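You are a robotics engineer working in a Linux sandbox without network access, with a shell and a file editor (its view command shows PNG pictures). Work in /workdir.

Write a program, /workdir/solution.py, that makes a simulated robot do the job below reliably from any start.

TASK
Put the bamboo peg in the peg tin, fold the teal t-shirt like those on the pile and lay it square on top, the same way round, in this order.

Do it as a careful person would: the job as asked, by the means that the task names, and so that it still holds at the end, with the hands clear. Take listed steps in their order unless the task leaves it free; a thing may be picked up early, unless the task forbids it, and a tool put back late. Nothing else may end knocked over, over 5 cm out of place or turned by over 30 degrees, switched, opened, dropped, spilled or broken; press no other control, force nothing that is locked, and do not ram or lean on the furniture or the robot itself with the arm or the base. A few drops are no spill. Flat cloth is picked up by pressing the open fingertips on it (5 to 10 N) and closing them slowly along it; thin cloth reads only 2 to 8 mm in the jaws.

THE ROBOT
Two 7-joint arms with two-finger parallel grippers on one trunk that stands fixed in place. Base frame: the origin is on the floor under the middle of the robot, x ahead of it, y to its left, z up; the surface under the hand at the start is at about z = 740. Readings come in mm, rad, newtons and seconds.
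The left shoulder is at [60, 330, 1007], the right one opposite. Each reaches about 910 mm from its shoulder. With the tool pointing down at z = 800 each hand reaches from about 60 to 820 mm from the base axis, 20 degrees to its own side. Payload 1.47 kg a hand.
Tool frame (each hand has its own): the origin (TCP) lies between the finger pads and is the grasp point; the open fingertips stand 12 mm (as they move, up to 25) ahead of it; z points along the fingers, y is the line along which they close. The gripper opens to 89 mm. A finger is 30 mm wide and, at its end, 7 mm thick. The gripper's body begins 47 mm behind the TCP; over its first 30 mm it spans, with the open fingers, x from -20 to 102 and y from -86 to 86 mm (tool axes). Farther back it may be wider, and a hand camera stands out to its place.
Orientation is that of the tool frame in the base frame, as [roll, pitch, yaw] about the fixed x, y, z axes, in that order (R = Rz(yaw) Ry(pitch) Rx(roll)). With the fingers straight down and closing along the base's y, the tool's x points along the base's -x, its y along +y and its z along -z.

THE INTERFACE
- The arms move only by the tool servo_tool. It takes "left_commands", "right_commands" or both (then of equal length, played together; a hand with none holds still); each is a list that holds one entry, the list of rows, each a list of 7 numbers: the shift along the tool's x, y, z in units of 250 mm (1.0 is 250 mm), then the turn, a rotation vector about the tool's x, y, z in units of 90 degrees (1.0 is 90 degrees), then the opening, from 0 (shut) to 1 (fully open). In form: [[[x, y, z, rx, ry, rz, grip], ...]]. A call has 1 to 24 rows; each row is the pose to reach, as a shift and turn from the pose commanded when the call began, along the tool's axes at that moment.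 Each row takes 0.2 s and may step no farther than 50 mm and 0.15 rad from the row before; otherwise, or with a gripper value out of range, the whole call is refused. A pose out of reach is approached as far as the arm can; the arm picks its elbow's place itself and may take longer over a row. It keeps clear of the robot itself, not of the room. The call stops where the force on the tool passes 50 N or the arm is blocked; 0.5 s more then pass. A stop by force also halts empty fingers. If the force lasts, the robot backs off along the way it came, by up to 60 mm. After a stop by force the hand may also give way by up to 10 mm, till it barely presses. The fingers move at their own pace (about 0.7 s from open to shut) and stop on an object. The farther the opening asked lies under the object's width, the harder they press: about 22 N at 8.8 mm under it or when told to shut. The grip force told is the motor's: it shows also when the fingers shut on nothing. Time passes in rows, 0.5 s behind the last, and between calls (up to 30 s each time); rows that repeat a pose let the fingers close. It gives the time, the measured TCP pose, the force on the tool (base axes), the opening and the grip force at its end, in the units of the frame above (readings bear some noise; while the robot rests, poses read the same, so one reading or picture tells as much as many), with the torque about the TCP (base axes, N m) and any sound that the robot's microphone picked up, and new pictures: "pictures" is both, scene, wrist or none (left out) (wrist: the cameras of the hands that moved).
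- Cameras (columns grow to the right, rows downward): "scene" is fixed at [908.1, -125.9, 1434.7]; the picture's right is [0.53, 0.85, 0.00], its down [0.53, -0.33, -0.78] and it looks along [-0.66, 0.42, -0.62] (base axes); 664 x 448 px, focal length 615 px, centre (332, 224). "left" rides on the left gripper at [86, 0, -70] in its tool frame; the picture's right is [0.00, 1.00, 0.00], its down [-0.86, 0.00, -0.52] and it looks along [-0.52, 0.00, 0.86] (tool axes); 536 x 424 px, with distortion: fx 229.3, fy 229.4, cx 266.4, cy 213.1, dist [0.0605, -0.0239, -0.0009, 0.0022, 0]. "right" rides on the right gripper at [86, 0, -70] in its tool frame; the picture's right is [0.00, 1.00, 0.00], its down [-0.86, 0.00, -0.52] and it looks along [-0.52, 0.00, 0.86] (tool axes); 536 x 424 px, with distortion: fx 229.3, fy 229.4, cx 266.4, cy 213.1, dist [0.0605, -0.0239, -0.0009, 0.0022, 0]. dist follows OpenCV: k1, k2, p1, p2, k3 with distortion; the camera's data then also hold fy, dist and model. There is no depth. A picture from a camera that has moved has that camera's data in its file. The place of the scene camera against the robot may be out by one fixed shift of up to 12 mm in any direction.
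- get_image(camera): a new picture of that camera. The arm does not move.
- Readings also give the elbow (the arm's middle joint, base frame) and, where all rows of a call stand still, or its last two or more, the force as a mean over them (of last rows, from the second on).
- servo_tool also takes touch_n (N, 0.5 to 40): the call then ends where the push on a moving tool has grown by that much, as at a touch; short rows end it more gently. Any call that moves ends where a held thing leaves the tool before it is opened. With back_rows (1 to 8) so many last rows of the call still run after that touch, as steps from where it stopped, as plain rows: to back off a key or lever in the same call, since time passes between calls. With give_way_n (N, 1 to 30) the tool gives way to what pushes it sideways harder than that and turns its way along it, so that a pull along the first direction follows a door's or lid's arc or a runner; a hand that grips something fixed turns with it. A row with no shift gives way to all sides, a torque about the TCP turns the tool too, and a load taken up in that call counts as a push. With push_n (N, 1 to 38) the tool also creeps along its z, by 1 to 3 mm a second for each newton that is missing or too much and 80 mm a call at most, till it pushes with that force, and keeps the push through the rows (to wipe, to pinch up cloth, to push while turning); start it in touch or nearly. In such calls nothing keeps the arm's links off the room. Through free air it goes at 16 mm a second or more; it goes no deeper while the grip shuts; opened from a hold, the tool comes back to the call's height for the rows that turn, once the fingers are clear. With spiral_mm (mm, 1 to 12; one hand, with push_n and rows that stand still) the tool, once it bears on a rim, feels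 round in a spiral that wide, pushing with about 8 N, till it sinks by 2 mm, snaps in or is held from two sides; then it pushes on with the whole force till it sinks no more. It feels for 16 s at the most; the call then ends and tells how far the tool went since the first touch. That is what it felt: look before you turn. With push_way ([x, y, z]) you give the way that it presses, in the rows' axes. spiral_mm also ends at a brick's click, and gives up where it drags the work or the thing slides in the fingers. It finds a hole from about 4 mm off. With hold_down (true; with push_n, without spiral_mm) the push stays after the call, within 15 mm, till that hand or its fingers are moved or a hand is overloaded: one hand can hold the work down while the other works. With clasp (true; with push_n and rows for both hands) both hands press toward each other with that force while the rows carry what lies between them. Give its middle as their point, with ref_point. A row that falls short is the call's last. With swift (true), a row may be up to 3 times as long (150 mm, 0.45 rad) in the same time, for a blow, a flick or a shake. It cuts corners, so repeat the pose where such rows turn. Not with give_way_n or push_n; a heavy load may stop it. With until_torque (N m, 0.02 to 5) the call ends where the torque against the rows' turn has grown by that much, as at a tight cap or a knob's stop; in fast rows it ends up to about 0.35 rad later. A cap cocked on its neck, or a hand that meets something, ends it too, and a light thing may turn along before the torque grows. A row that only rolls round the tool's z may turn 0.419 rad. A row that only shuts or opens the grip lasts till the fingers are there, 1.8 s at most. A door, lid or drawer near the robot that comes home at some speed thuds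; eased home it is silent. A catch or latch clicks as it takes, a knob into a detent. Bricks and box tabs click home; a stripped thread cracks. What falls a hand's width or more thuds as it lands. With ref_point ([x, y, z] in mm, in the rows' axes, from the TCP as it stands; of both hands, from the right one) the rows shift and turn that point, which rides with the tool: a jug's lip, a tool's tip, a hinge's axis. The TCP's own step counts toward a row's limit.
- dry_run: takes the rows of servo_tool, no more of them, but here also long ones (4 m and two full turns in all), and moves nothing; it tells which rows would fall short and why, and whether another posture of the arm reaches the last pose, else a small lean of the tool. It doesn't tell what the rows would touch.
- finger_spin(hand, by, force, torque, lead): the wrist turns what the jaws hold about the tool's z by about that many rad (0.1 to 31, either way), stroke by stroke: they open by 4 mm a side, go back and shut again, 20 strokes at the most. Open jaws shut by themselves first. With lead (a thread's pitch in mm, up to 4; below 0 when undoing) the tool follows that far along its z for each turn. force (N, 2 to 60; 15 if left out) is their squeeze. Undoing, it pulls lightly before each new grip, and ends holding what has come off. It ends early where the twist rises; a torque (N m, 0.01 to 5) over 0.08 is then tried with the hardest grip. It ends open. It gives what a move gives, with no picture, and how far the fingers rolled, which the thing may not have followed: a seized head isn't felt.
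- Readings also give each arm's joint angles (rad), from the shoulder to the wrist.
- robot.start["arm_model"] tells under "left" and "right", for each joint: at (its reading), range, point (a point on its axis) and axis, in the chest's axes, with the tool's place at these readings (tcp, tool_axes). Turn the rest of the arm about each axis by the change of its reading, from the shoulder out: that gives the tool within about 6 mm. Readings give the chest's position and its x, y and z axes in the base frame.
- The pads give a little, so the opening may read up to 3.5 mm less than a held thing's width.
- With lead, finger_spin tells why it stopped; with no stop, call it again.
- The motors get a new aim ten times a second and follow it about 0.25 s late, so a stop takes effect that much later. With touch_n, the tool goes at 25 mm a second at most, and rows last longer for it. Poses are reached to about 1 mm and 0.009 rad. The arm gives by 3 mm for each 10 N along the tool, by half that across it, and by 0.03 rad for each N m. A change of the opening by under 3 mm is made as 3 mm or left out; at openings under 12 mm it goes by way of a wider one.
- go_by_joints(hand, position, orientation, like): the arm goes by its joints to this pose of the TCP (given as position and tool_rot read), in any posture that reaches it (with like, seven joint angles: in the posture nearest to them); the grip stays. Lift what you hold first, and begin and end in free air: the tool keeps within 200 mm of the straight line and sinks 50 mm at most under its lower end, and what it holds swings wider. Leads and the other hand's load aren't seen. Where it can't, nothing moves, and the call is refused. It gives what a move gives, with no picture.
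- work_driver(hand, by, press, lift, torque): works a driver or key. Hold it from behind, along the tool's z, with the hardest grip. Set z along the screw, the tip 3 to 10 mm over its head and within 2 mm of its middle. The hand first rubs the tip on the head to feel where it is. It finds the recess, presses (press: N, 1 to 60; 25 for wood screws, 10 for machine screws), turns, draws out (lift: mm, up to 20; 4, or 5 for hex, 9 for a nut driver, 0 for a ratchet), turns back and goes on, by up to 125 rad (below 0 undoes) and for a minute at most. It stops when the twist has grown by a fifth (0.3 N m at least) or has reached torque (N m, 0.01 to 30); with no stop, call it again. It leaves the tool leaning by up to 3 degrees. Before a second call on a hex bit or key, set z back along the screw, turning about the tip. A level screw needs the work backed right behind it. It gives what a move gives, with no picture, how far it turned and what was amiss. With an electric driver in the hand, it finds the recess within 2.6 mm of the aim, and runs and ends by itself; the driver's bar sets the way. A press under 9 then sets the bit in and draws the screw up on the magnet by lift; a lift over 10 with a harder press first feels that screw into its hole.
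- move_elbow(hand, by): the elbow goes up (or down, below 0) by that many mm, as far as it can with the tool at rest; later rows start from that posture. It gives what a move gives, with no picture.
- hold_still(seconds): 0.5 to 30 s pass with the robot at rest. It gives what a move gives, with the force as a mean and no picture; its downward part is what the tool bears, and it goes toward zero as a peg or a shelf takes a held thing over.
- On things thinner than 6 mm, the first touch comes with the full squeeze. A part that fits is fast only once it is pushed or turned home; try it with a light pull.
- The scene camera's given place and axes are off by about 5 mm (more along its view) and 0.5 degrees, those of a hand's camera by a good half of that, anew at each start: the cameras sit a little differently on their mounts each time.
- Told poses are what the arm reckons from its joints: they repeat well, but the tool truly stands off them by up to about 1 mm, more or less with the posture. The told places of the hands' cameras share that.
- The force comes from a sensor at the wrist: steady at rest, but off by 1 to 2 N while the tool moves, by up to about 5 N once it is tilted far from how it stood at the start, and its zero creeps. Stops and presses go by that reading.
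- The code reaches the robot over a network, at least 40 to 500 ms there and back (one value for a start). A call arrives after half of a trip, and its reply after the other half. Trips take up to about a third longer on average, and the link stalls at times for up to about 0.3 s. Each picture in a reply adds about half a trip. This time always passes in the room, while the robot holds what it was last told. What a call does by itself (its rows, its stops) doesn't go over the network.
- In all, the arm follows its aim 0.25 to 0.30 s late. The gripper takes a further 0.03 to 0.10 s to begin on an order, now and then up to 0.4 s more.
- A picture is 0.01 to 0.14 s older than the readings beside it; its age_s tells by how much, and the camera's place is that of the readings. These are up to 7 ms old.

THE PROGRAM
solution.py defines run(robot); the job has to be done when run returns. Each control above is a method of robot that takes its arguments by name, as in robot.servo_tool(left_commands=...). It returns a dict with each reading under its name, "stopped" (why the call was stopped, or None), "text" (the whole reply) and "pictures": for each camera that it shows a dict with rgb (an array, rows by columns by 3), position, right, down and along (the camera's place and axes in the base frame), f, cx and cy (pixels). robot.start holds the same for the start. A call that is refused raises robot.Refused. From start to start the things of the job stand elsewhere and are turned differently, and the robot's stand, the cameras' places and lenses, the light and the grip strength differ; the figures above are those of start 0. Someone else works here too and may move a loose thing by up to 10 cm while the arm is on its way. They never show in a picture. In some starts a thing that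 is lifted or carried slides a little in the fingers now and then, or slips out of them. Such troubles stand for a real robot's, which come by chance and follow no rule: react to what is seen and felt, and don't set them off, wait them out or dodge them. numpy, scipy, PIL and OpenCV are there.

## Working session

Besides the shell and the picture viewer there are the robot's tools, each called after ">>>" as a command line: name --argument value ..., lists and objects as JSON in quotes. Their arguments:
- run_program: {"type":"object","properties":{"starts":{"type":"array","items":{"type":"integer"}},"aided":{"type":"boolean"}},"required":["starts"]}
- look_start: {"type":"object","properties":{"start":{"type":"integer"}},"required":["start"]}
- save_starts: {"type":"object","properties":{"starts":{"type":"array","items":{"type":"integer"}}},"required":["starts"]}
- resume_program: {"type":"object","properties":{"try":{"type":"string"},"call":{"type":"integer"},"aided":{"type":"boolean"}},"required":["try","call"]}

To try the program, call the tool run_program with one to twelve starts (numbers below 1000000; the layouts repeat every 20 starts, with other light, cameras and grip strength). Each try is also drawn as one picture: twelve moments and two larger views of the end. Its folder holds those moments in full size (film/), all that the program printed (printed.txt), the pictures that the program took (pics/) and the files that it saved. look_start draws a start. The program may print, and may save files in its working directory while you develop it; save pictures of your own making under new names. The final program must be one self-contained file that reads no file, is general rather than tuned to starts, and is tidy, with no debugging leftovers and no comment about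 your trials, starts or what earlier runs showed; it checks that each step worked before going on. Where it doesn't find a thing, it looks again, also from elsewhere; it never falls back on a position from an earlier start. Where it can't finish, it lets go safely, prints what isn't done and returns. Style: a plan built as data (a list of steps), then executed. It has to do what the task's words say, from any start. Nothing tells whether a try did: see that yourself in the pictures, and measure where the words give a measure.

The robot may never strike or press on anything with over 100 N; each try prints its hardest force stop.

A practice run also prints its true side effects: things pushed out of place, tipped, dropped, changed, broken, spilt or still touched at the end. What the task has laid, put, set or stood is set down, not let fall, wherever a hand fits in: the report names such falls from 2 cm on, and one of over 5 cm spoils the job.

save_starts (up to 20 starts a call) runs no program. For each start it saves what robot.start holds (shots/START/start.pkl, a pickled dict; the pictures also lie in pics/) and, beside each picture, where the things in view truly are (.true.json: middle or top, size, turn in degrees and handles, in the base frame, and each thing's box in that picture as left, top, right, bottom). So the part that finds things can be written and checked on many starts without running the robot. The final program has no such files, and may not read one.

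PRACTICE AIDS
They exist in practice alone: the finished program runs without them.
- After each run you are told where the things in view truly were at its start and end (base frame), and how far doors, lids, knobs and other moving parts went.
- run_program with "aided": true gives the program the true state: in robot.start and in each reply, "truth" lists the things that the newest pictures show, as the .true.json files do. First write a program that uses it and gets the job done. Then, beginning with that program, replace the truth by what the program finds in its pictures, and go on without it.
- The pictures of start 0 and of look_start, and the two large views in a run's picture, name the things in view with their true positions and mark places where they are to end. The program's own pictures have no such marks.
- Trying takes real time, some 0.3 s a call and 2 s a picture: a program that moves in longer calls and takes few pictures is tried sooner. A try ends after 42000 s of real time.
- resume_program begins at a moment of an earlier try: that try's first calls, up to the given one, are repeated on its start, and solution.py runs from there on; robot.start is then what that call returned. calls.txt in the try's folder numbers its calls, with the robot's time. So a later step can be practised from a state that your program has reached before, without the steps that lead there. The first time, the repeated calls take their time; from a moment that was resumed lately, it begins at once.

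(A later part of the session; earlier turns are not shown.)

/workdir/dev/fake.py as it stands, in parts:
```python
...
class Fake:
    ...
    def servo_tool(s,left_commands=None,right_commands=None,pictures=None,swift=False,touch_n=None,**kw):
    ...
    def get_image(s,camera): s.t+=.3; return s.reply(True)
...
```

View /workdir/v/a.jpg

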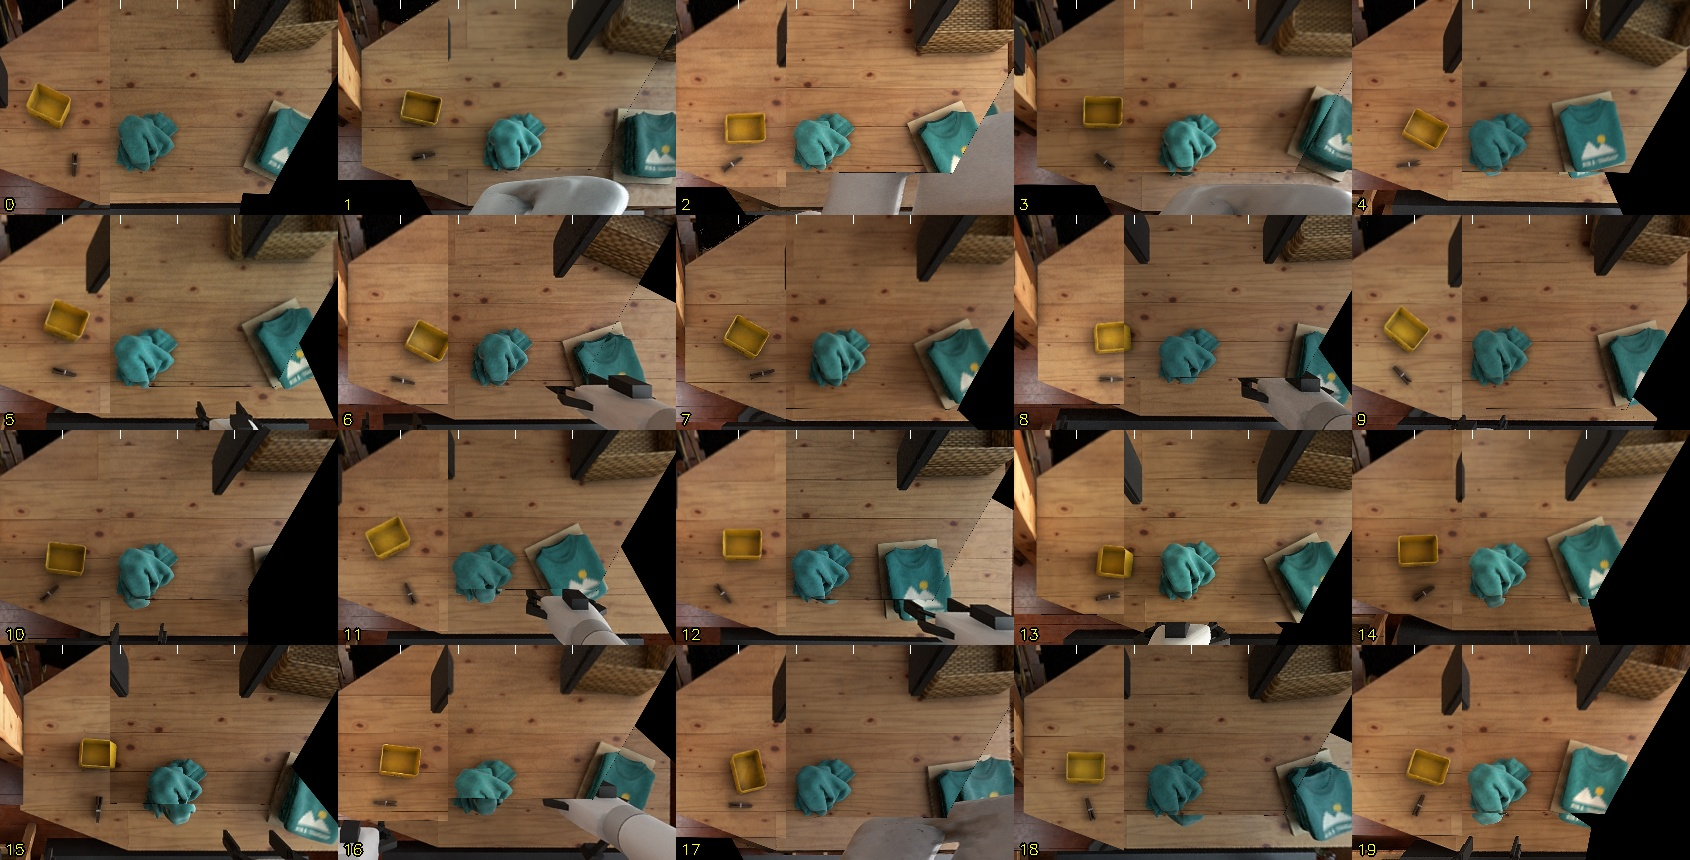

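View /workdir/v/b.jpg

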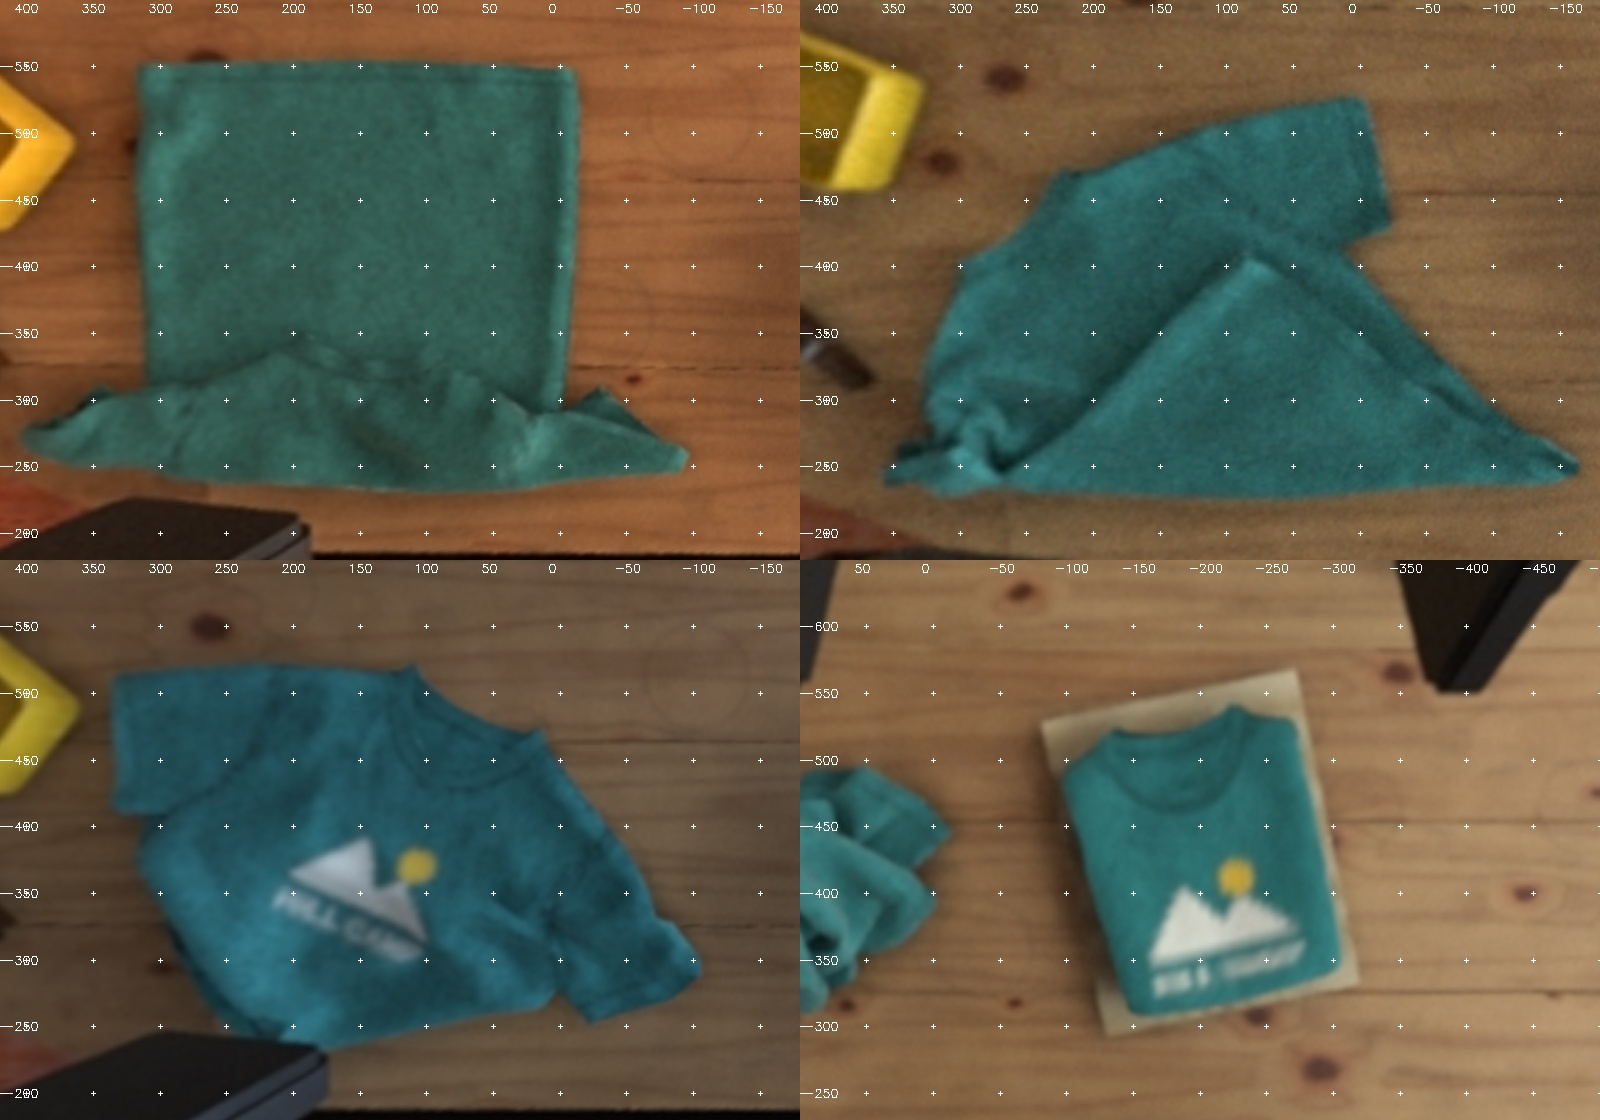

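```bash
cd /workdir; cat > dev/lib1.py <<'E'
import time, pickle, json, os
import numpy as np, cv2
from scipy.spatial.transform import Rotation as Rot
_LOG=[]
def log(*a):
    if not _LOG: _LOG.append(open('log.txt','w'))
    print(*a,file=_LOG[0],flush=True)
def startno(): return int(os.getcwd().split('start')[-1].split('_')[0])
HANDS=('left','right'); TIP=24.5; TABLE=740.
DOWN=np.diag([-1.,1.,-1.])
def P(p,yaw,lean=(0,0),g=0.): return np.array([*p,yaw,*lean,g],float)
def frame(q):
    R=Rot.from_rotvec([q[5],-q[4],0],degrees=True).as_matrix()@Rot.from_euler('z',q[3],degrees=True).as_matrix()@DOWN
    return q[:3]-TIP*R[:,2],R
def unit(a): return np.array([np.cos(np.radians(a)),np.sin(np.radians(a))])
def mod(q,dz=0,g=None,d=(0,0),z=None,lean=None,yaw=None):
    q=q.copy(); q[2]+=dz; q[:2]+=d
    if g is not None: q[6]=g
    if z is not None: q[2]=z
    if lean is not None: q[4:6]=lean
    if yaw is not None: q[3]=yaw
    return q
class Bot:
    def __init__(s,robot):
        s.r=robot; s.last=robot.start; s.n=0; s.calls=0; s.t0=time.time(); s.q={}; s.things={}
        for h in HANDS:
            s.q[h]=P((0,0,0),0,g=min(1.,robot.start[h+'_grip_width']/88.8)); s.sync(h)
            if s.q[h][6]<0.13: s.q[h][6]=0
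            q7=s.last[h+'_joint angles'][6]*(1 if h=='left' else -1); psi=np.degrees(np.arctan2(s.q[h][1]-(330 if h=='left' else -330),s.q[h][0]-60))
            guess=np.degrees(q7)-180+psi; s.q[h][3]+=360*np.round((guess-s.q[h][3])/360)
        s.note()
    def note(s):
        for t in s.last.get('truth') or []:
            if 'centre' in t:
                k=t['name']
                if k.startswith('folded'): k='pile' if t['centre'][2]>770 else 'pile0'
                s.things[k]=t
    def pos(s,h): return np.array(s.last[h+'_position'],float)
    def rot(s,h): return Rot.from_euler('xyz',s.last[h+'_tool_rot']).as_matrix()
    def sync(s,h):
        R=s.rot(h); z=R[:,2]; t=np.degrees(np.arccos(np.clip(-z[2],-1,1))); lean=z[:2]/max(1e-9,np.hypot(*z[:2]))*t
        M=Rot.from_rotvec([lean[1],-lean[0],0],degrees=True).as_matrix().T@R@DOWN
        yaw=np.degrees(np.arctan2(M[1,0],M[0,0])); yaw+=360*np.round((s.q[h][3]-yaw)/360)
        s.q[h]=P(s.pos(h)+TIP*z,yaw,lean,s.q[h][6])
    def say(s,tag):
        L=s.last; s.calls+=1
        log(f"{s.calls} [{tag}] t={L['time']:.1f} wall={time.time()-s.t0:.0f}",*[f"{h[0]}:{np.round(s.q[h][:3]).astype(int).tolist()} F{L[h+'_force']} w{L[h+'_grip_width']}" for h in HANDS],'STOP '+L['stopped'][:70] if L['stopped'] else '')
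        for l in L['text'].split('\n'):
            if 'reach' in l or 'sound' in l or 'heard' in l: log('    !!',l[:220])
    def move(s,left=None,right=None,speed=48.,turn=8.,tag='',hold=0,**kw):
        ways={h:(w if isinstance(w,list) else [w]) for h,w in (('left',left),('right',right)) if w is not None}
        cur={h:s.q[h] for h in ways}; rows={h:[] for h in ways}
        for i in range(max(len(w) for w in ways.values())):
            nxt={h:w[min(i,len(w)-1)] for h,w in ways.items()}; k=1
            while True:
                seg={h:[cur[h]+(nxt[h]-cur[h])*j/k for j in range(k+1)] for h in ways}; ok=True
                for h in ways:
                    F=[frame(q) for q in seg[h]]
                    if np.abs(nxt[h]-cur[h])[3:6].max()/k>turn*1.5: ok=False; break
                    for (p,R),(p2,R2) in zip(F,F[1:]):
                        if np.linalg.norm(p2-p)>speed or np.degrees(np.arccos(np.clip((np.trace(R.T@R2)-1)/2,-1,1)))>turn: ok=False
                if ok: break
                k+=1
            for h in ways: rows[h]+=[mod(q,g=nxt[h][6]) for q in seg[h][1:]]
            cur=nxt
        for h in ways: rows[h]+=[rows[h][-1]]*hold
        return s.play(rows,tag,**kw)
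    def play(s,rows,tag='',pictures=None,**kw):
        N=len(next(iter(rows.values())))
        for a in range(0,N,24):
            cmd={}
            for h in rows:
                p0,R0=s.pos(h),s.rot(h); out=[]
                for q in rows[h][a:a+24]:
                    p,R=frame(q); out.append([*map(float,R0.T@(p-p0)/250),*map(float,Rot.from_matrix(R0.T@R).as_rotvec()/(np.pi/2)),float(q[6])])
                cmd[h+'_commands']=[out]; s.q[h]=rows[h][a:a+24][-1]
            if pictures and a+24>=N: cmd['pictures']=pictures
            s.last=s.r.servo_tool(**cmd,**kw); short=False
            for h in rows:
                w=s.q[h]; s.sync(h); short|=np.linalg.norm(w[:3]-s.q[h][:3])>15
            s.say(tag)
            if s.last['stopped'] or short: break
        s.keep(tag)
        return s.last
    def keep(s,tag):
        if s.last.get('pictures'):
            s.note(); pickle.dump(s.last,open(f'obs_{s.n:03d}_{tag}.pkl','wb')); s.n+=1
            t=s.things.get('teal t-shirt')
            if t: log('      obs',s.n-1,'own',np.array(t['own_corners']).astype(int).tolist(),'neck',t['neck'],'open',t['lies_open'],'top',t['top_z'])
    def snap(s,cam,tag=''):
        o=s.r.get_image(camera=cam); s.calls+=1; s.last={**s.last,**o}; s.keep(tag+'_'+cam)
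        return o['pictures'][cam]
    def pinch(s,tag,push=7,z=750,**T):
        s.move(**{h:[mod(q,z=800),mod(q,z=z)] for h,q in T.items()},tag=tag+'_pre')
        rows={}
        for h in T:
            q=s.q[h]; g=T[h][6]; n=np.r_[frame(q)[1][:2,0],0,0,0,0,0]
            gs=[g,g,g,g*.8,g*.6,g*.4,0,0,0]
            rows[h]=[mod(q,g=x)+n*0.3*(i%2) for i,x in enumerate(gs)]
        s.play(rows,tag+'_close',push_n=push,pictures='wrist')
    def own(s): return np.array(s.things['teal t-shirt']['own_corners'],float)
E
cat > dev/e3.py <<'E'
VAR={ # hem pinch, sleeve pinch, hem-end pinch, transfer
 5:('diag','corner','x','collar'),25:('x','mid','x','fold'),9:('y','corner','y','collar'),29:('diag','mid','y','fold'),
 2:('x','corner','diag','collar'),22:('y','mid','diag','fold'),4:('diag','corner','x','two'),24:('x','mid','y','twodiag'),
 19:('x','corner','x','collar_y'),39:('diag','midpar','x','fold_y'),16:('x','midpar','diag','collar_tilt'),36:('diag','corner','y','fold_tilt')}
def look(b,c,tag,x=430):
    b.move(left=[mod(b.q['left'],z=max(b.q['left'][2],900)),P((x,c+230,1080),-90,(0,5),1)],right=[mod(b.q['right'],z=max(b.q['right'][2],900)),P((x,c-130,1120),-270,(0,-10),1)],tag=tag,pictures='both')
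def release(b,tag,g=0.45,**D):
    b.move(**{h:[mod(b.q[h],g=g,dz=1),mod(b.q[h],g=g,dz=2),mod(b.q[h],g=g,dz=3),mod(b.q[h],g=g,dz=15,d=np.array(d)*.7),mod(b.q[h],g=g,dz=60,d=d)] for h,d in D.items()},tag=tag,pictures='wrist')
def arc(q0,p1,h,n=8,lean=None,yaw=None):
    q1=mod(q0,lean=lean,yaw=yaw); q1[:3]=p1; out=[]
    for t in np.linspace(0,np.pi,n+1)[1:]:
        q=q0+(q1-q0)*(1-np.cos(t))/2; q[3:6]=(q0+(q1-q0)*t/np.pi)[3:6]; q[2]+=h*np.sin(t); out.append(q)
    return out
def unfold1(b,c):
    y0=b.things['teal t-shirt']['centre'][1]; xy=(452,y0-96)
    b.move(left=P((*xy,950),-270,g=.55),right=P((430,-330,1100),-270,g=1),tag='turn',pictures='both')
    b.move(right=P((430,c-390,1140),-270,(0,62),1),tag='rview')
    b.pinch('heap',left=P((*xy,0),-270,g=.55),z=754)
    b.move(left=[P((*xy,980),-270),P((450,c,1180),-270,(0,-20)),P((430,c-24,1470),-270,(0,-80))],tag='lift',pictures='both')
    b.snap('right','hang')
    p=b.own()[3]; L=b.q['left'][:3]
    if os.getcwd().startswith('/tmp'): p=L-[0,0,480]
    p+=(L-p)/np.linalg.norm(L-p)*18; z=frame(P(p,-270,(0,75)))[1][:,2]
    b.move(right=[P(p-z*105,-270,(0,75),.8),P(p+z*17,-270,(0,75),.8)],tag='in',pictures='wrist')
    q=b.q['right']; b.move(right=[mod(q,g=0,dz=.3*i) for i in range(4)],tag='close',pictures='wrist')
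    d=410; way=[[],[]]
    for f in (0.25,0.5,0.75,1):
        u=np.array([0,np.sin(f*np.pi/2),np.cos(f*np.pi/2)])*(d+20*(1-f))/2; m=np.array([430,c,1230-30*f-30*np.sin(f*np.pi)])
        way[0].append(P(m+u,-270,(0,-80+45*f))); way[1].append(P(m-u,-270,(0,75-40*f)))
    path=[(600,1080,30),(590,960,20),(450,815,10),(290,762,5)]
    b.move(left=way[0],right=way[1],tag='spread',pictures='both')
    b.move(left=[P((x,c+212,z),-270,(0,-t)) for x,z,t in path],right=[P((x,c-212,z),-270,(0,t)) for x,z,t in path],tag='lay1',pictures='both')
    release(b,'rel1',left=(0,15),right=(0,-15))
    look(b,c,'look1')
def hemlay(b,c,v):
    H=b.own()[:2,:2]; H=H[np.argsort(-H[:,1])]
    if os.getcwd().startswith('/tmp'): H=np.array([[560,c+160.],[560,c-160]])
    if v=='diag': T=dict(left=P((*(H[0]+[-12,-12]),0),-135,g=.62),right=P((*(H[1]+[-12,12]),0),-225,g=.62))
    if v=='x': T=dict(left=P((*(H[0]+[-8,-12]),0),-90,g=.5),right=P((*(H[1]+[-8,12]),0),-270,g=.5))
    if v=='y': T=dict(left=P((*(H[0]+[-12,-8]),0),-180,g=.5),right=P((*(H[1]+[-12,8]),0),-180,g=.5))
    b.pinch('hem',**T)
    w=(T['left'][1]-T['right'][1])/2; yl,yr=T['left'][3],T['right'][3]
    def both(path,**k): b.move(left=[P((x,c+w,z),yl,(t,0)) for x,z,t in path],right=[P((x,c-w,z),yr,(t,0)) for x,z,t in path],**k)
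    both([(520,850,0),(360,1130,-10),(260,1200,-20)],tag='hemup',pictures='both')
    both([(250,1165,-20),(290,1110,-15),(480,910,0),(600,790,8),(650,752,10)],tag='lay2',speed=40,pictures='both')
    return w
def sidefolds(b,c,w,v):
    y1=2*97-w+14
    b.move(left=arc(b.q['left'],(648,c+y1,758),45,6,lean=(10,-25)),right=arc(b.q['right'],(648,c-y1,758),45,6,lean=(10,25)),tag='hemin',pictures='both')
    release(b,'rel2',g=.35,left=(20,0),right=(20,0))
    look(b,c,'look2')
    S=b.own()[2:,:2]; S=S[np.argsort(-S[:,1])]
    if os.getcwd().startswith('/tmp'): S=np.array([[310,c+240.],[310,c-240]])
    for h,sg,s in (('left',1,S[0]),('right',-1,S[1])):
        if v=='corner': p,yaw,g=s+[8,-17*sg],(-75 if sg>0 else -285),.6
        if v=='mid': p,yaw,g=s+[42,-28*sg],(-155 if sg>0 else -205),.5
        if v=='midpar': p,yaw,g=s+[40,-34*sg],(-65 if sg>0 else -295),.5
        o='right' if sg>0 else 'left'
        b.move(**{h:P((*p,850),yaw,g=g),o:P((430,c-sg*380,1050),b.q[o][3],g=1)},tag='oversleeve')
        b.pinch('sleeve',**{h:P((*p,0),yaw,g=g)})
        r=abs(p[1]-c)-97; dy=(-30 if v!='midpar' else -45)*sg
        b.move(**{h:arc(b.q[h],(p[0],c+sg*(97-r+14),762),r*.75,10,lean=(0,25*sg))},tag='sleevein',pictures='both')
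        release(b,'rel3',**{h:(0,-20*sg)})
    look(b,c,'look3')
def halffold(b,c,v):
    xh=b.own()[:2,0].mean(); xn=b.things['teal t-shirt']['neck'][0]
    if os.getcwd().startswith('/tmp'): xh,xn=660,240
    if v=='x': T=dict(left=P((xh-8,c+70,0),-90,(0,-12),g=.55),right=P((xh-8,c-70,0),-270,(0,12),g=.55))
    if v=='y': T=dict(left=P((xh-15,c+82,0),-180,(0,-6),g=.5),right=P((xh-15,c-82,0),-180,(0,6),g=.5))
    if v=='diag': T=dict(left=P((xh-14,c+83,0),-135,(-8,-8),g=.65),right=P((xh-14,c-83,0),-225,(-8,8),g=.65))
    b.pinch('end',z=756,**T)
    b.move(**{h:arc(b.q[h],(xn+25,b.q[h][1],772),140,12,lean=(25,b.q[h][5])) for h in HANDS},tag='half',pictures='both')
    release(b,'rel4',left=(-20,0),right=(-20,0))
    look(b,c,'look4',380)
    return xn,(xh+xn+15)/2
def transfer(b,c,v,xn,xf):
    pile=b.things['pile']; pc=np.array(pile['centre'][:2]); a=pile['yaw']+90; u=unit(a); n=unit(a+90); top=791
    if v.startswith('two'):
        if v=='two': T=dict(left=P((xn+16,c+70,0),-90,(0,-12),g=.6),right=P((xn+16,c-70,0),-270,(0,12),g=.6))
        else: T=dict(left=P((xn+28,c+78,0),-45,(8,-8),g=.75),right=P((xn+28,c-78,0),-315,(8,8),g=.75))
        b.pinch('packet',z=765,push=9,**T); w=T['left'][1]-c; back=100 if v=='two' else 85; sgn=1; R=back+114
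        def at(s,z,t): return {h:P((*(pc+u*s+n*w*k),z),T[h][3]+a,u*t-n*12*k) for h,k in (('left',1),('right',-1))}
        up={h:[mod(b.q[h],dz=90,d=(30,0)),mod(b.q[h],z=1040,d=(130,0))] for h in HANDS}
    else:
        sgn=1 if v.startswith('collar') else -1; x0=xn+8 if sgn>0 else xf-10; yaw=-180 if v.endswith('_y') else -270; lean=(0,0)
        if v.endswith('_y'): x0+=8*sgn
        if v.endswith('tilt'): yaw=-180; lean=(30*sgn,0); x0+=8*sgn
        b.move(left=P((430,c+330,1080),-90,g=1),right=P((x0,c,850),yaw,lean,g=.6),tag='overpacket')
        b.pinch('packet',z=765,push=9,right=P((x0,c,0),yaw,lean,g=.6)); back=100; R=214
        def at(s,z,t): return {'right':P((*(pc+u*s*sgn),z),yaw+a,u*t*sgn)}
        up={'right':[mod(b.q['right'],dz=90,d=(30*sgn,0)),mod(b.q['right'],z=1040,d=(130*sgn,0),lean=(0,0))]}
    b.move(**up,tag='packetup',speed=35,pictures='both')
    if 'left' not in up: b.move(left=P((400,c+130,980),-90,(0,-25),g=1),tag='watch',pictures='wrist')
    path=[at(back-R-15,top+R+25,0)]+[at(back-R-15*np.cos(t)+R*np.sin(t),top+14+(R-14)*np.cos(t),-35*t/1.57) for t in np.linspace(0,np.pi/2,8)]
    b.move(**{h:[p[h] for p in path[:2]] for h in up},tag='overpile',speed=35,pictures='both')
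    b.move(**{h:[p[h] for p in path[2:]] for h in up},tag='place',speed=35,pictures='both')
    release(b,'rel5',**{h:u*30*sgn for h in up})
    b.move(left=[mod(b.q['left'],z=max(950,b.q['left'][2])),P((400,pc[1]+400,1000),-90,(0,-20),1)],right=[mod(b.q['right'],z=950),P((pc[0]+60,pc[1],1030),-180+a,u*25,1)],tag='final',pictures='both')
def run(robot):
    b=Bot(robot); v=VAR[startno()]; log(v); c=110 if startno()%20 in (4,19) else 50
    b.move(left=P((430,330,1170),0,(-25,0),1),right=P((430,-200,1170),0,(-25,0),1),tag='survey',pictures='both')
    if 'pile' not in b.things: b.things['pile']=dict(centre=[430,-380,780],yaw=-70)
    unfold1(b,c); w=hemlay(b,c,v[0]); sidefolds(b,c,w,v[1]); xn,xf=halffold(b,c,v[2]); transfer(b,c,v[3],xn,xf)
E
cat dev/lib1.py dev/e3.py > solution.py; python3 dev/fake.py 5 25 9 2 4 24 39 16 36
```

```text
start 5
   time 119 calls 46
start 25
   time 120 calls 46
start 9
   time 123 calls 46
start 2
   time 119 calls 46
start 4
!! call 41 row 7 left unreachable [ 321.  -33. 1058.] [ 3.02 -0.88 -1.23  1.58  2.14 -1.49  0.31]
!! call 42 row 1 left unreachable [ 308. -151. 1026.] [ 3.05 -0.81 -1.41  1.75  2.23 -1.16  0.4 ]
!! call 43 row 1 left unreachable [ 520. -103.  826.] [ 3.05 -1.73 -1.23  1.23  1.88 -1.52 -0.12]
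!! call 44 row 1 left unreachable [549. -96. 927.] [ 3.05 -1.53 -1.25  1.13  2.05 -1.56 -0.14]
   time 116 calls 44
start 24
!! call 35 row 15 left unreachable [262. 194. 830.] [-0.01 -1.4   1.31  3.12  1.39  1.04 -0.02]
!! call 41 row 7 left unreachable [ 323.  -25. 1048.] [ 2.95 -0.7  -1.38  1.67  2.33 -1.36  0.96]
!! call 42 row 1 left unreachable [ 304. -144. 1012.] [ 3.   -0.85 -1.36  1.84  2.16 -1.14  1.25]
!! call 43 row 1 left unreachable [504. -98. 826.] [ 3.05 -1.71 -1.27  1.25  1.92 -1.5   0.67]
!! call 44 row 1 left unreachable [533. -91. 927.] [ 3.05 -1.52 -1.26  1.14  2.08 -1.56  0.66]
   time 120 calls 44
start 39
   time 118 calls 46
start 16
   time 119 calls 46
start 36
   time 121 calls 46
```

>>> run_program --starts '[5,25,9,29,2,22,4,24,19,39,16,36]' --aided true

```text
start 5: the program ran to its end; ended at 160 s after 47 calls; force stops 0; side effects: none; picture: runs/005_start5/film.png
truly, at the start (base frame, mm): bamboo peg middle [354.0, 397.0, 748.0], turned -103.0 degrees; peg tin top [525.0, 398.0, 744.0], turned -111.0 degrees; teal t-shirt middle [403.0, 114.0, 772.0], its own corners (two of the hem, then the upper outer ends) [[324.0, 110.0, 741.0], [396.0, 118.0, 741.0], [452.0, 16.0, 741.0], [348.0, 191.0, 741.0]], the middle of its top edge [487.0, 92.0, 745.0], 21% lying open; peg tin middle [525.0, 398.0, 760.0], turned -111.0 degrees
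truly, at the end (base frame, mm): bamboo peg middle [354.0, 397.0, 748.0], turned -103.0 degrees; peg tin top [525.0, 398.0, 744.0], turned -111.0 degrees; teal t-shirt middle [356.0, -294.0, 781.0], its own corners (two of the hem, then the upper outer ends) [[438.0, -401.0, 792.0], [397.0, -380.0, 823.0], [412.0, -241.0, 753.0], [261.0, -259.0, 741.0]], the middle of its top edge [324.0, -167.0, 761.0], 36% lying open; folded teal t-shirt middle [441.0, -375.0, 780.0], turned -62.0 degrees; folded teal t-shirt middle [453.0, -381.0, 759.0], turned -65.0 degrees; shirt board middle [449.0, -375.0, 744.0], turned -63.0 degrees

start 25: the program ran to its end; ended at 165 s after 47 calls; force stops 0; side effects: none; picture: runs/005_start25/film.png
truly, at the start (base frame, mm): bamboo peg middle [354.0, 397.0, 748.0], turned -103.0 degrees; peg tin top [525.0, 398.0, 744.0], turned -111.0 degrees; teal t-shirt middle [403.0, 114.0, 772.0], its own corners (two of the hem, then the upper outer ends) [[324.0, 110.0, 741.0], [396.0, 118.0, 741.0], [452.0, 16.0, 741.0], [348.0, 191.0, 741.0]], the middle of its top edge [487.0, 92.0, 745.0], 21% lying open; peg tin middle [525.0, 398.0, 760.0], turned -111.0 degrees
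truly, at the end (base frame, mm): bamboo peg middle [354.0, 397.0, 748.0], turned -103.0 degrees; peg tin top [525.0, 398.0, 744.0], turned -111.0 degrees; teal t-shirt middle [471.0, -358.0, 812.0], its own corners (two of the hem, then the upper outer ends) [[577.0, -387.0, 784.0], [451.0, -261.0, 782.0], [585.0, -344.0, 793.0], [573.0, -407.0, 808.0]], the middle of its top edge [520.0, -311.0, 806.0], 26% lying open; folded teal t-shirt middle [441.0, -375.0, 780.0], turned -62.0 degrees; folded teal t-shirt middle [453.0, -381.0, 759.0], turned -65.0 degrees; shirt board middle [449.0, -375.0, 744.0], turned -63.0 degrees

start 9: the program ran to its end; ended at 166 s after 47 calls; force stops 0; side effects: none; picture: runs/005_start9/film.png
truly, at the start (base frame, mm): bamboo peg middle [344.0, 447.0, 748.0], turned 44.0 degrees; peg tin top [491.0, 437.0, 744.0], turned -128.0 degrees; teal t-shirt middle [403.0, 114.0, 772.0], its own corners (two of the hem, then the upper outer ends) [[324.0, 110.0, 741.0], [396.0, 118.0, 741.0], [452.0, 16.0, 741.0], [348.0, 191.0, 741.0]], the middle of its top edge [487.0, 92.0, 745.0], 21% lying open; peg tin middle [491.0, 437.0, 760.0], turned -128.0 degrees
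truly, at the end (base frame, mm): bamboo peg middle [344.0, 447.0, 748.0], turned 44.0 degrees; peg tin top [491.0, 437.0, 744.0], turned -128.0 degrees; teal t-shirt middle [361.0, -340.0, 812.0], its own corners (two of the hem, then the upper outer ends) [[423.0, -408.0, 802.0], [408.0, -249.0, 772.0], [415.0, -302.0, 810.0], [230.0, -306.0, 761.0]], the middle of its top edge [350.0, -393.0, 850.0], 28% lying open; folded teal t-shirt middle [373.0, -366.0, 780.0], turned -74.0 degrees; folded teal t-shirt middle [386.0, -365.0, 759.0], turned -77.0 degrees; shirt board middle [380.0, -367.0, 744.0], turned -75.0 degrees

start 29: the program ran to its end; ended at 179 s after 47 calls; force stops 0; side effects: none; picture: runs/005_start29/film.png
truly, at the start (base frame, mm): bamboo peg middle [344.0, 447.0, 748.0], turned 44.0 degrees; peg tin top [491.0, 437.0, 744.0], turned -128.0 degrees; teal t-shirt middle [403.0, 114.0, 772.0], its own corners (two of the hem, then the upper outer ends) [[324.0, 110.0, 741.0], [396.0, 118.0, 741.0], [452.0, 16.0, 741.0], [348.0, 191.0, 741.0]], the middle of its top edge [487.0, 92.0, 745.0], 21% lying open; peg tin middle [491.0, 437.0, 760.0], turned -128.0 degrees
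truly, at the end (base frame, mm): bamboo peg middle [344.0, 447.0, 748.0], turned 44.0 degrees; peg tin top [491.0, 437.0, 744.0], turned -128.0 degrees; teal t-shirt middle [354.0, 25.0, 755.0], its own corners (two of the hem, then the upper outer ends) [[317.0, -36.0, 767.0], [233.0, 128.0, 750.0], [399.0, 104.0, 761.0], [360.0, -74.0, 741.0]], the middle of its top edge [258.0, 35.0, 742.0], 32% lying open; folded teal t-shirt middle [373.0, -366.0, 780.0], turned -74.0 degrees; folded teal t-shirt middle [386.0, -365.0, 759.0], turned -77.0 degrees; shirt board middle [380.0, -367.0, 744.0], turned -75.0 degrees

start 2: the program ran to its end; ended at 152 s after 47 calls; force stops 0; side effects: none; picture: runs/005_start2/film.png
truly, at the start (base frame, mm): bamboo peg middle [328.0, 426.0, 748.0], turned -56.0 degrees; peg tin top [445.0, 389.0, 744.0], turned -88.0 degrees; teal t-shirt middle [403.0, 114.0, 772.0], its own corners (two of the hem, then the upper outer ends) [[324.0, 110.0, 741.0], [396.0, 118.0, 741.0], [452.0, 16.0, 741.0], [348.0, 191.0, 741.0]], the middle of its top edge [487.0, 92.0, 745.0], 21% lying open; peg tin middle [445.0, 389.0, 760.0], turned -88.0 degrees
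truly, at the end (base frame, mm): bamboo peg middle [328.0, 426.0, 748.0], turned -56.0 degrees; peg tin top [445.0, 389.0, 744.0], turned -88.0 degrees; teal t-shirt middle [330.0, -286.0, 790.0], its own corners (two of the hem, then the upper outer ends) [[460.0, -364.0, 792.0], [459.0, -268.0, 792.0], [272.0, -223.0, 759.0], [228.0, -267.0, 755.0]], the middle of its top edge [305.0, -187.0, 742.0], 34% lying open; folded teal t-shirt middle [385.0, -335.0, 780.0], turned -66.0 degrees; folded teal t-shirt middle [397.0, -339.0, 759.0], turned -68.0 degrees; shirt board middle [392.0, -336.0, 744.0], turned -67.0 degrees; peg tin middle [445.0, 389.0, 760.0], turned -88.0 degrees

start 22: the program ran to its end; ended at 156 s after 47 calls; force stops 0; side effects: none; picture: runs/005_start22/film.png
truly, at the start (base frame, mm): bamboo peg middle [328.0, 426.0, 748.0], turned -56.0 degrees; peg tin top [445.0, 389.0, 744.0], turned -88.0 degrees; teal t-shirt middle [403.0, 114.0, 772.0], its own corners (two of the hem, then the upper outer ends) [[324.0, 110.0, 741.0], [396.0, 118.0, 741.0], [452.0, 16.0, 741.0], [348.0, 191.0, 741.0]], the middle of its top edge [487.0, 92.0, 745.0], 21% lying open; peg tin middle [445.0, 389.0, 760.0], turned -88.0 degrees
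truly, at the end (base frame, mm): bamboo peg middle [328.0, 426.0, 748.0], turned -56.0 degrees; peg tin top [445.0, 389.0, 744.0], turned -88.0 degrees; teal t-shirt middle [353.0, 43.0, 754.0], its own corners (two of the hem, then the upper outer ends) [[299.0, -86.0, 773.0], [321.0, 157.0, 776.0], [419.0, 167.0, 753.0], [375.0, -83.0, 741.0]], the middle of its top edge [255.0, 59.0, 742.0], 36% lying open; folded teal t-shirt middle [385.0, -335.0, 780.0], turned -66.0 degrees; folded teal t-shirt middle [397.0, -339.0, 759.0], turned -68.0 degrees; shirt board middle [392.0, -336.0, 744.0], turned -67.0 degrees; peg tin middle [445.0, 389.0, 760.0], turned -88.0 degrees

start 4: the program ran to its end; ended at 159 s after 45 calls; force stops 0; side effects: none; picture: runs/005_start4/film.png
truly, at the start (base frame, mm): bamboo peg middle [325.0, 427.0, 748.0], turned 99.0 degrees; peg tin top [441.0, 375.0, 744.0], turned 62.0 degrees; teal t-shirt middle [403.0, 114.0, 772.0], its own corners (two of the hem, then the upper outer ends) [[324.0, 110.0, 741.0], [396.0, 118.0, 741.0], [452.0, 16.0, 741.0], [348.0, 191.0, 741.0]], the middle of its top edge [487.0, 92.0, 745.0], 21% lying open; peg tin middle [441.0, 375.0, 760.0], turned 62.0 degrees; folded teal t-shirt middle [426.0, -201.0, 780.0], turned -77.0 degrees; folded teal t-shirt middle [439.0, -200.0, 759.0], turned -80.0 degrees; shirt board middle [433.0, -203.0, 744.0], turned -78.0 degrees
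truly, at the end (base frame, mm): bamboo peg middle [325.0, 427.0, 748.0], turned 99.0 degrees; peg tin top [441.0, 375.0, 744.0], turned 62.0 degrees; teal t-shirt middle [399.0, -158.0, 787.0], its own corners (two of the hem, then the upper outer ends) [[570.0, -282.0, 751.0], [515.0, -72.0, 747.0], [389.0, -86.0, 753.0], [442.0, -164.0, 797.0]], the middle of its top edge [236.0, -116.0, 748.0], 42% lying open; folded teal t-shirt middle [426.0, -201.0, 780.0], turned -77.0 degrees; folded teal t-shirt middle [439.0, -200.0, 759.0], turned -80.0 degrees; shirt board middle [433.0, -203.0, 744.0], turned -78.0 degrees; washing basket middle [814.0, -353.0, 780.0], turned -111.0 degrees

start 24: the program ran to its end; ended at 169 s after 45 calls; force stops 0; side effects: none; picture: runs/005_start24/film.png
truly, at the start (base frame, mm): bamboo peg middle [325.0, 427.0, 748.0], turned 99.0 degrees; peg tin top [441.0, 375.0, 744.0], turned 62.0 degrees; teal t-shirt middle [403.0, 114.0, 772.0], its own corners (two of the hem, then the upper outer ends) [[324.0, 110.0, 741.0], [396.0, 118.0, 741.0], [452.0, 16.0, 741.0], [348.0, 191.0, 741.0]], the middle of its top edge [487.0, 92.0, 745.0], 21% lying open; peg tin middle [441.0, 375.0, 760.0], turned 62.0 degrees; folded teal t-shirt middle [426.0, -201.0, 780.0], turned -77.0 degrees; folded teal t-shirt middle [439.0, -200.0, 759.0], turned -80.0 degrees; shirt board middle [433.0, -203.0, 744.0], turned -78.0 degrees
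truly, at the end (base frame, mm): bamboo peg middle [325.0, 427.0, 748.0], turned 99.0 degrees; peg tin top [441.0, 375.0, 744.0], turned 62.0 degrees; teal t-shirt middle [534.0, -184.0, 791.0], its own corners (two of the hem, then the upper outer ends) [[562.0, -298.0, 746.0], [650.0, -140.0, 742.0], [475.0, -129.0, 813.0], [431.0, -267.0, 811.0]], the middle of its top edge [484.0, -170.0, 837.0], 29% lying open; folded teal t-shirt middle [426.0, -201.0, 780.0], turned -77.0 degrees; folded teal t-shirt middle [439.0, -200.0, 759.0], turned -80.0 degrees; shirt board middle [433.0, -203.0, 744.0], turned -78.0 degrees; peg tin middle [441.0, 375.0, 760.0], turned 62.0 degrees

start 19: the program ran to its end; ended at 164 s after 47 calls; force stops 2, the hardest at 68 N; side effects: none; picture: runs/005_start19/film.png
truly, at the start (base frame, mm): bamboo peg middle [342.0, 386.0, 748.0], turned -23.0 degrees; peg tin top [470.0, 362.0, 744.0], turned -107.0 degrees; teal t-shirt middle [403.0, 114.0, 772.0], its own corners (two of the hem, then the upper outer ends) [[324.0, 110.0, 741.0], [396.0, 118.0, 741.0], [452.0, 16.0, 741.0], [348.0, 191.0, 741.0]], the middle of its top edge [487.0, 92.0, 745.0], 21% lying open; folded teal t-shirt middle [412.0, -203.0, 780.0], turned -104.0 degrees; folded teal t-shirt middle [419.0, -214.0, 759.0], turned -107.0 degrees; shirt board middle [417.0, -208.0, 744.0], turned -106.0 degrees; peg tin middle [470.0, 362.0, 760.0], turned -107.0 degrees
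truly, at the end (base frame, mm): bamboo peg middle [342.0, 386.0, 748.0], turned -23.0 degrees; peg tin top [446.0, 373.0, 744.0], turned -108.0 degrees; teal t-shirt middle [360.0, -152.0, 800.0], its own corners (two of the hem, then the upper outer ends) [[448.0, -52.0, 742.0], [272.0, -102.0, 814.0], [375.0, -210.0, 847.0], [356.0, -74.0, 746.0]], the middle of its top edge [285.0, -244.0, 774.0], 25% lying open; folded teal t-shirt middle [402.0, -207.0, 780.0], turned -81.0 degrees; folded teal t-shirt middle [412.0, -206.0, 759.0], turned -90.0 degrees; shirt board middle [417.0, -208.0, 744.0], turned -106.0 degrees; peg tin middle [446.0, 373.0, 760.0], turned -108.0 degrees

start 39: the program ran to its end; ended at 155 s after 47 calls; force stops 0; side effects: none; picture: runs/005_start39/film.png
truly, at the start (base frame, mm): bamboo peg middle [342.0, 386.0, 748.0], turned -23.0 degrees; peg tin top [470.0, 362.0, 744.0], turned -107.0 degrees; teal t-shirt middle [403.0, 114.0, 772.0], its own corners (two of the hem, then the upper outer ends) [[324.0, 110.0, 741.0], [396.0, 118.0, 741.0], [452.0, 16.0, 741.0], [348.0, 191.0, 741.0]], the middle of its top edge [487.0, 92.0, 745.0], 21% lying open; folded teal t-shirt middle [412.0, -203.0, 780.0], turned -104.0 degrees; folded teal t-shirt middle [419.0, -214.0, 759.0], turned -107.0 degrees; shirt board middle [417.0, -208.0, 744.0], turned -106.0 degrees; peg tin middle [470.0, 362.0, 760.0], turned -107.0 degrees
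truly, at the end (base frame, mm): bamboo peg middle [342.0, 386.0, 748.0], turned -23.0 degrees; peg tin top [470.0, 362.0, 744.0], turned -107.0 degrees; teal t-shirt middle [323.0, -206.0, 811.0], its own corners (two of the hem, then the upper outer ends) [[355.0, -238.0, 792.0], [363.0, -148.0, 792.0], [475.0, -217.0, 799.0], [445.0, -277.0, 796.0]], the middle of its top edge [290.0, -207.0, 795.0], 25% lying open; folded teal t-shirt middle [353.0, -208.0, 780.0], turned -96.0 degrees; folded teal t-shirt middle [409.0, -220.0, 759.0], turned -103.0 degrees; shirt board middle [417.0, -208.0, 744.0], turned -106.0 degrees; peg tin middle [470.0, 362.0, 760.0], turned -107.0 degrees

start 16: the program ran to its end; ended at 152 s after 47 calls; force stops 0; side effects: none; picture: runs/005_start16/film.png
truly, at the start (base frame, mm): bamboo peg middle [350.0, 458.0, 748.0], turned 87.0 degrees; peg tin top [490.0, 411.0, 744.0], turned -97.0 degrees; teal t-shirt middle [403.0, 114.0, 772.0], its own corners (two of the hem, then the upper outer ends) [[324.0, 110.0, 741.0], [396.0, 118.0, 741.0], [452.0, 16.0, 741.0], [348.0, 191.0, 741.0]], the middle of its top edge [487.0, 92.0, 745.0], 21% lying open; peg tin middle [490.0, 411.0, 760.0], turned -97.0 degrees
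truly, at the end (base frame, mm): bamboo peg middle [350.0, 458.0, 748.0], turned 87.0 degrees; peg tin top [490.0, 411.0, 744.0], turned -97.0 degrees; teal t-shirt middle [425.0, -352.0, 816.0], its own corners (two of the hem, then the upper outer ends) [[420.0, -412.0, 800.0], [463.0, -352.0, 849.0], [387.0, -303.0, 830.0], [297.0, -273.0, 755.0]], the middle of its top edge [426.0, -398.0, 848.0], 22% lying open; folded teal t-shirt middle [405.0, -344.0, 780.0], turned -111.0 degrees; folded teal t-shirt middle [411.0, -351.0, 759.0], turned -114.0 degrees; shirt board middle [410.0, -350.0, 744.0], turned -112.0 degrees; peg tin middle [490.0, 411.0, 760.0], turned -97.0 degrees

start 36: the program ran to its end; ended at 164 s after 47 calls; force stops 0; side effects: none; picture: runs/005_start36/film.png
truly, at the start (base frame, mm): bamboo peg middle [350.0, 458.0, 748.0], turned 87.0 degrees; peg tin top [490.0, 411.0, 744.0], turned -97.0 degrees; teal t-shirt middle [403.0, 114.0, 772.0], its own corners (two of the hem, then the upper outer ends) [[324.0, 110.0, 741.0], [396.0, 118.0, 741.0], [452.0, 16.0, 741.0], [348.0, 191.0, 741.0]], the middle of its top edge [487.0, 92.0, 745.0], 21% lying open; peg tin middle [490.0, 411.0, 760.0], turned -97.0 degrees; folded teal t-shirt middle [405.0, -344.0, 780.0], turned -111.0 degrees
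truly, at the end (base frame, mm): bamboo peg middle [350.0, 458.0, 748.0], turned 87.0 degrees; peg tin top [490.0, 411.0, 744.0], turned -97.0 degrees; teal t-shirt middle [365.0, 60.0, 753.0], its own corners (two of the hem, then the upper outer ends) [[335.0, -18.0, 761.0], [320.0, 139.0, 773.0], [384.0, 174.0, 754.0], [421.0, -82.0, 745.0]], the middle of its top edge [284.0, 71.0, 742.0], 34% lying open; folded teal t-shirt middle [405.0, -344.0, 780.0], turned -111.0 degrees; folded teal t-shirt middle [411.0, -351.0, 759.0], turned -114.0 degrees; shirt board middle [410.0, -350.0, 744.0], turned -112.0 degrees; peg tin middle [490.0, 411.0, 760.0], turned -97.0 degrees
```

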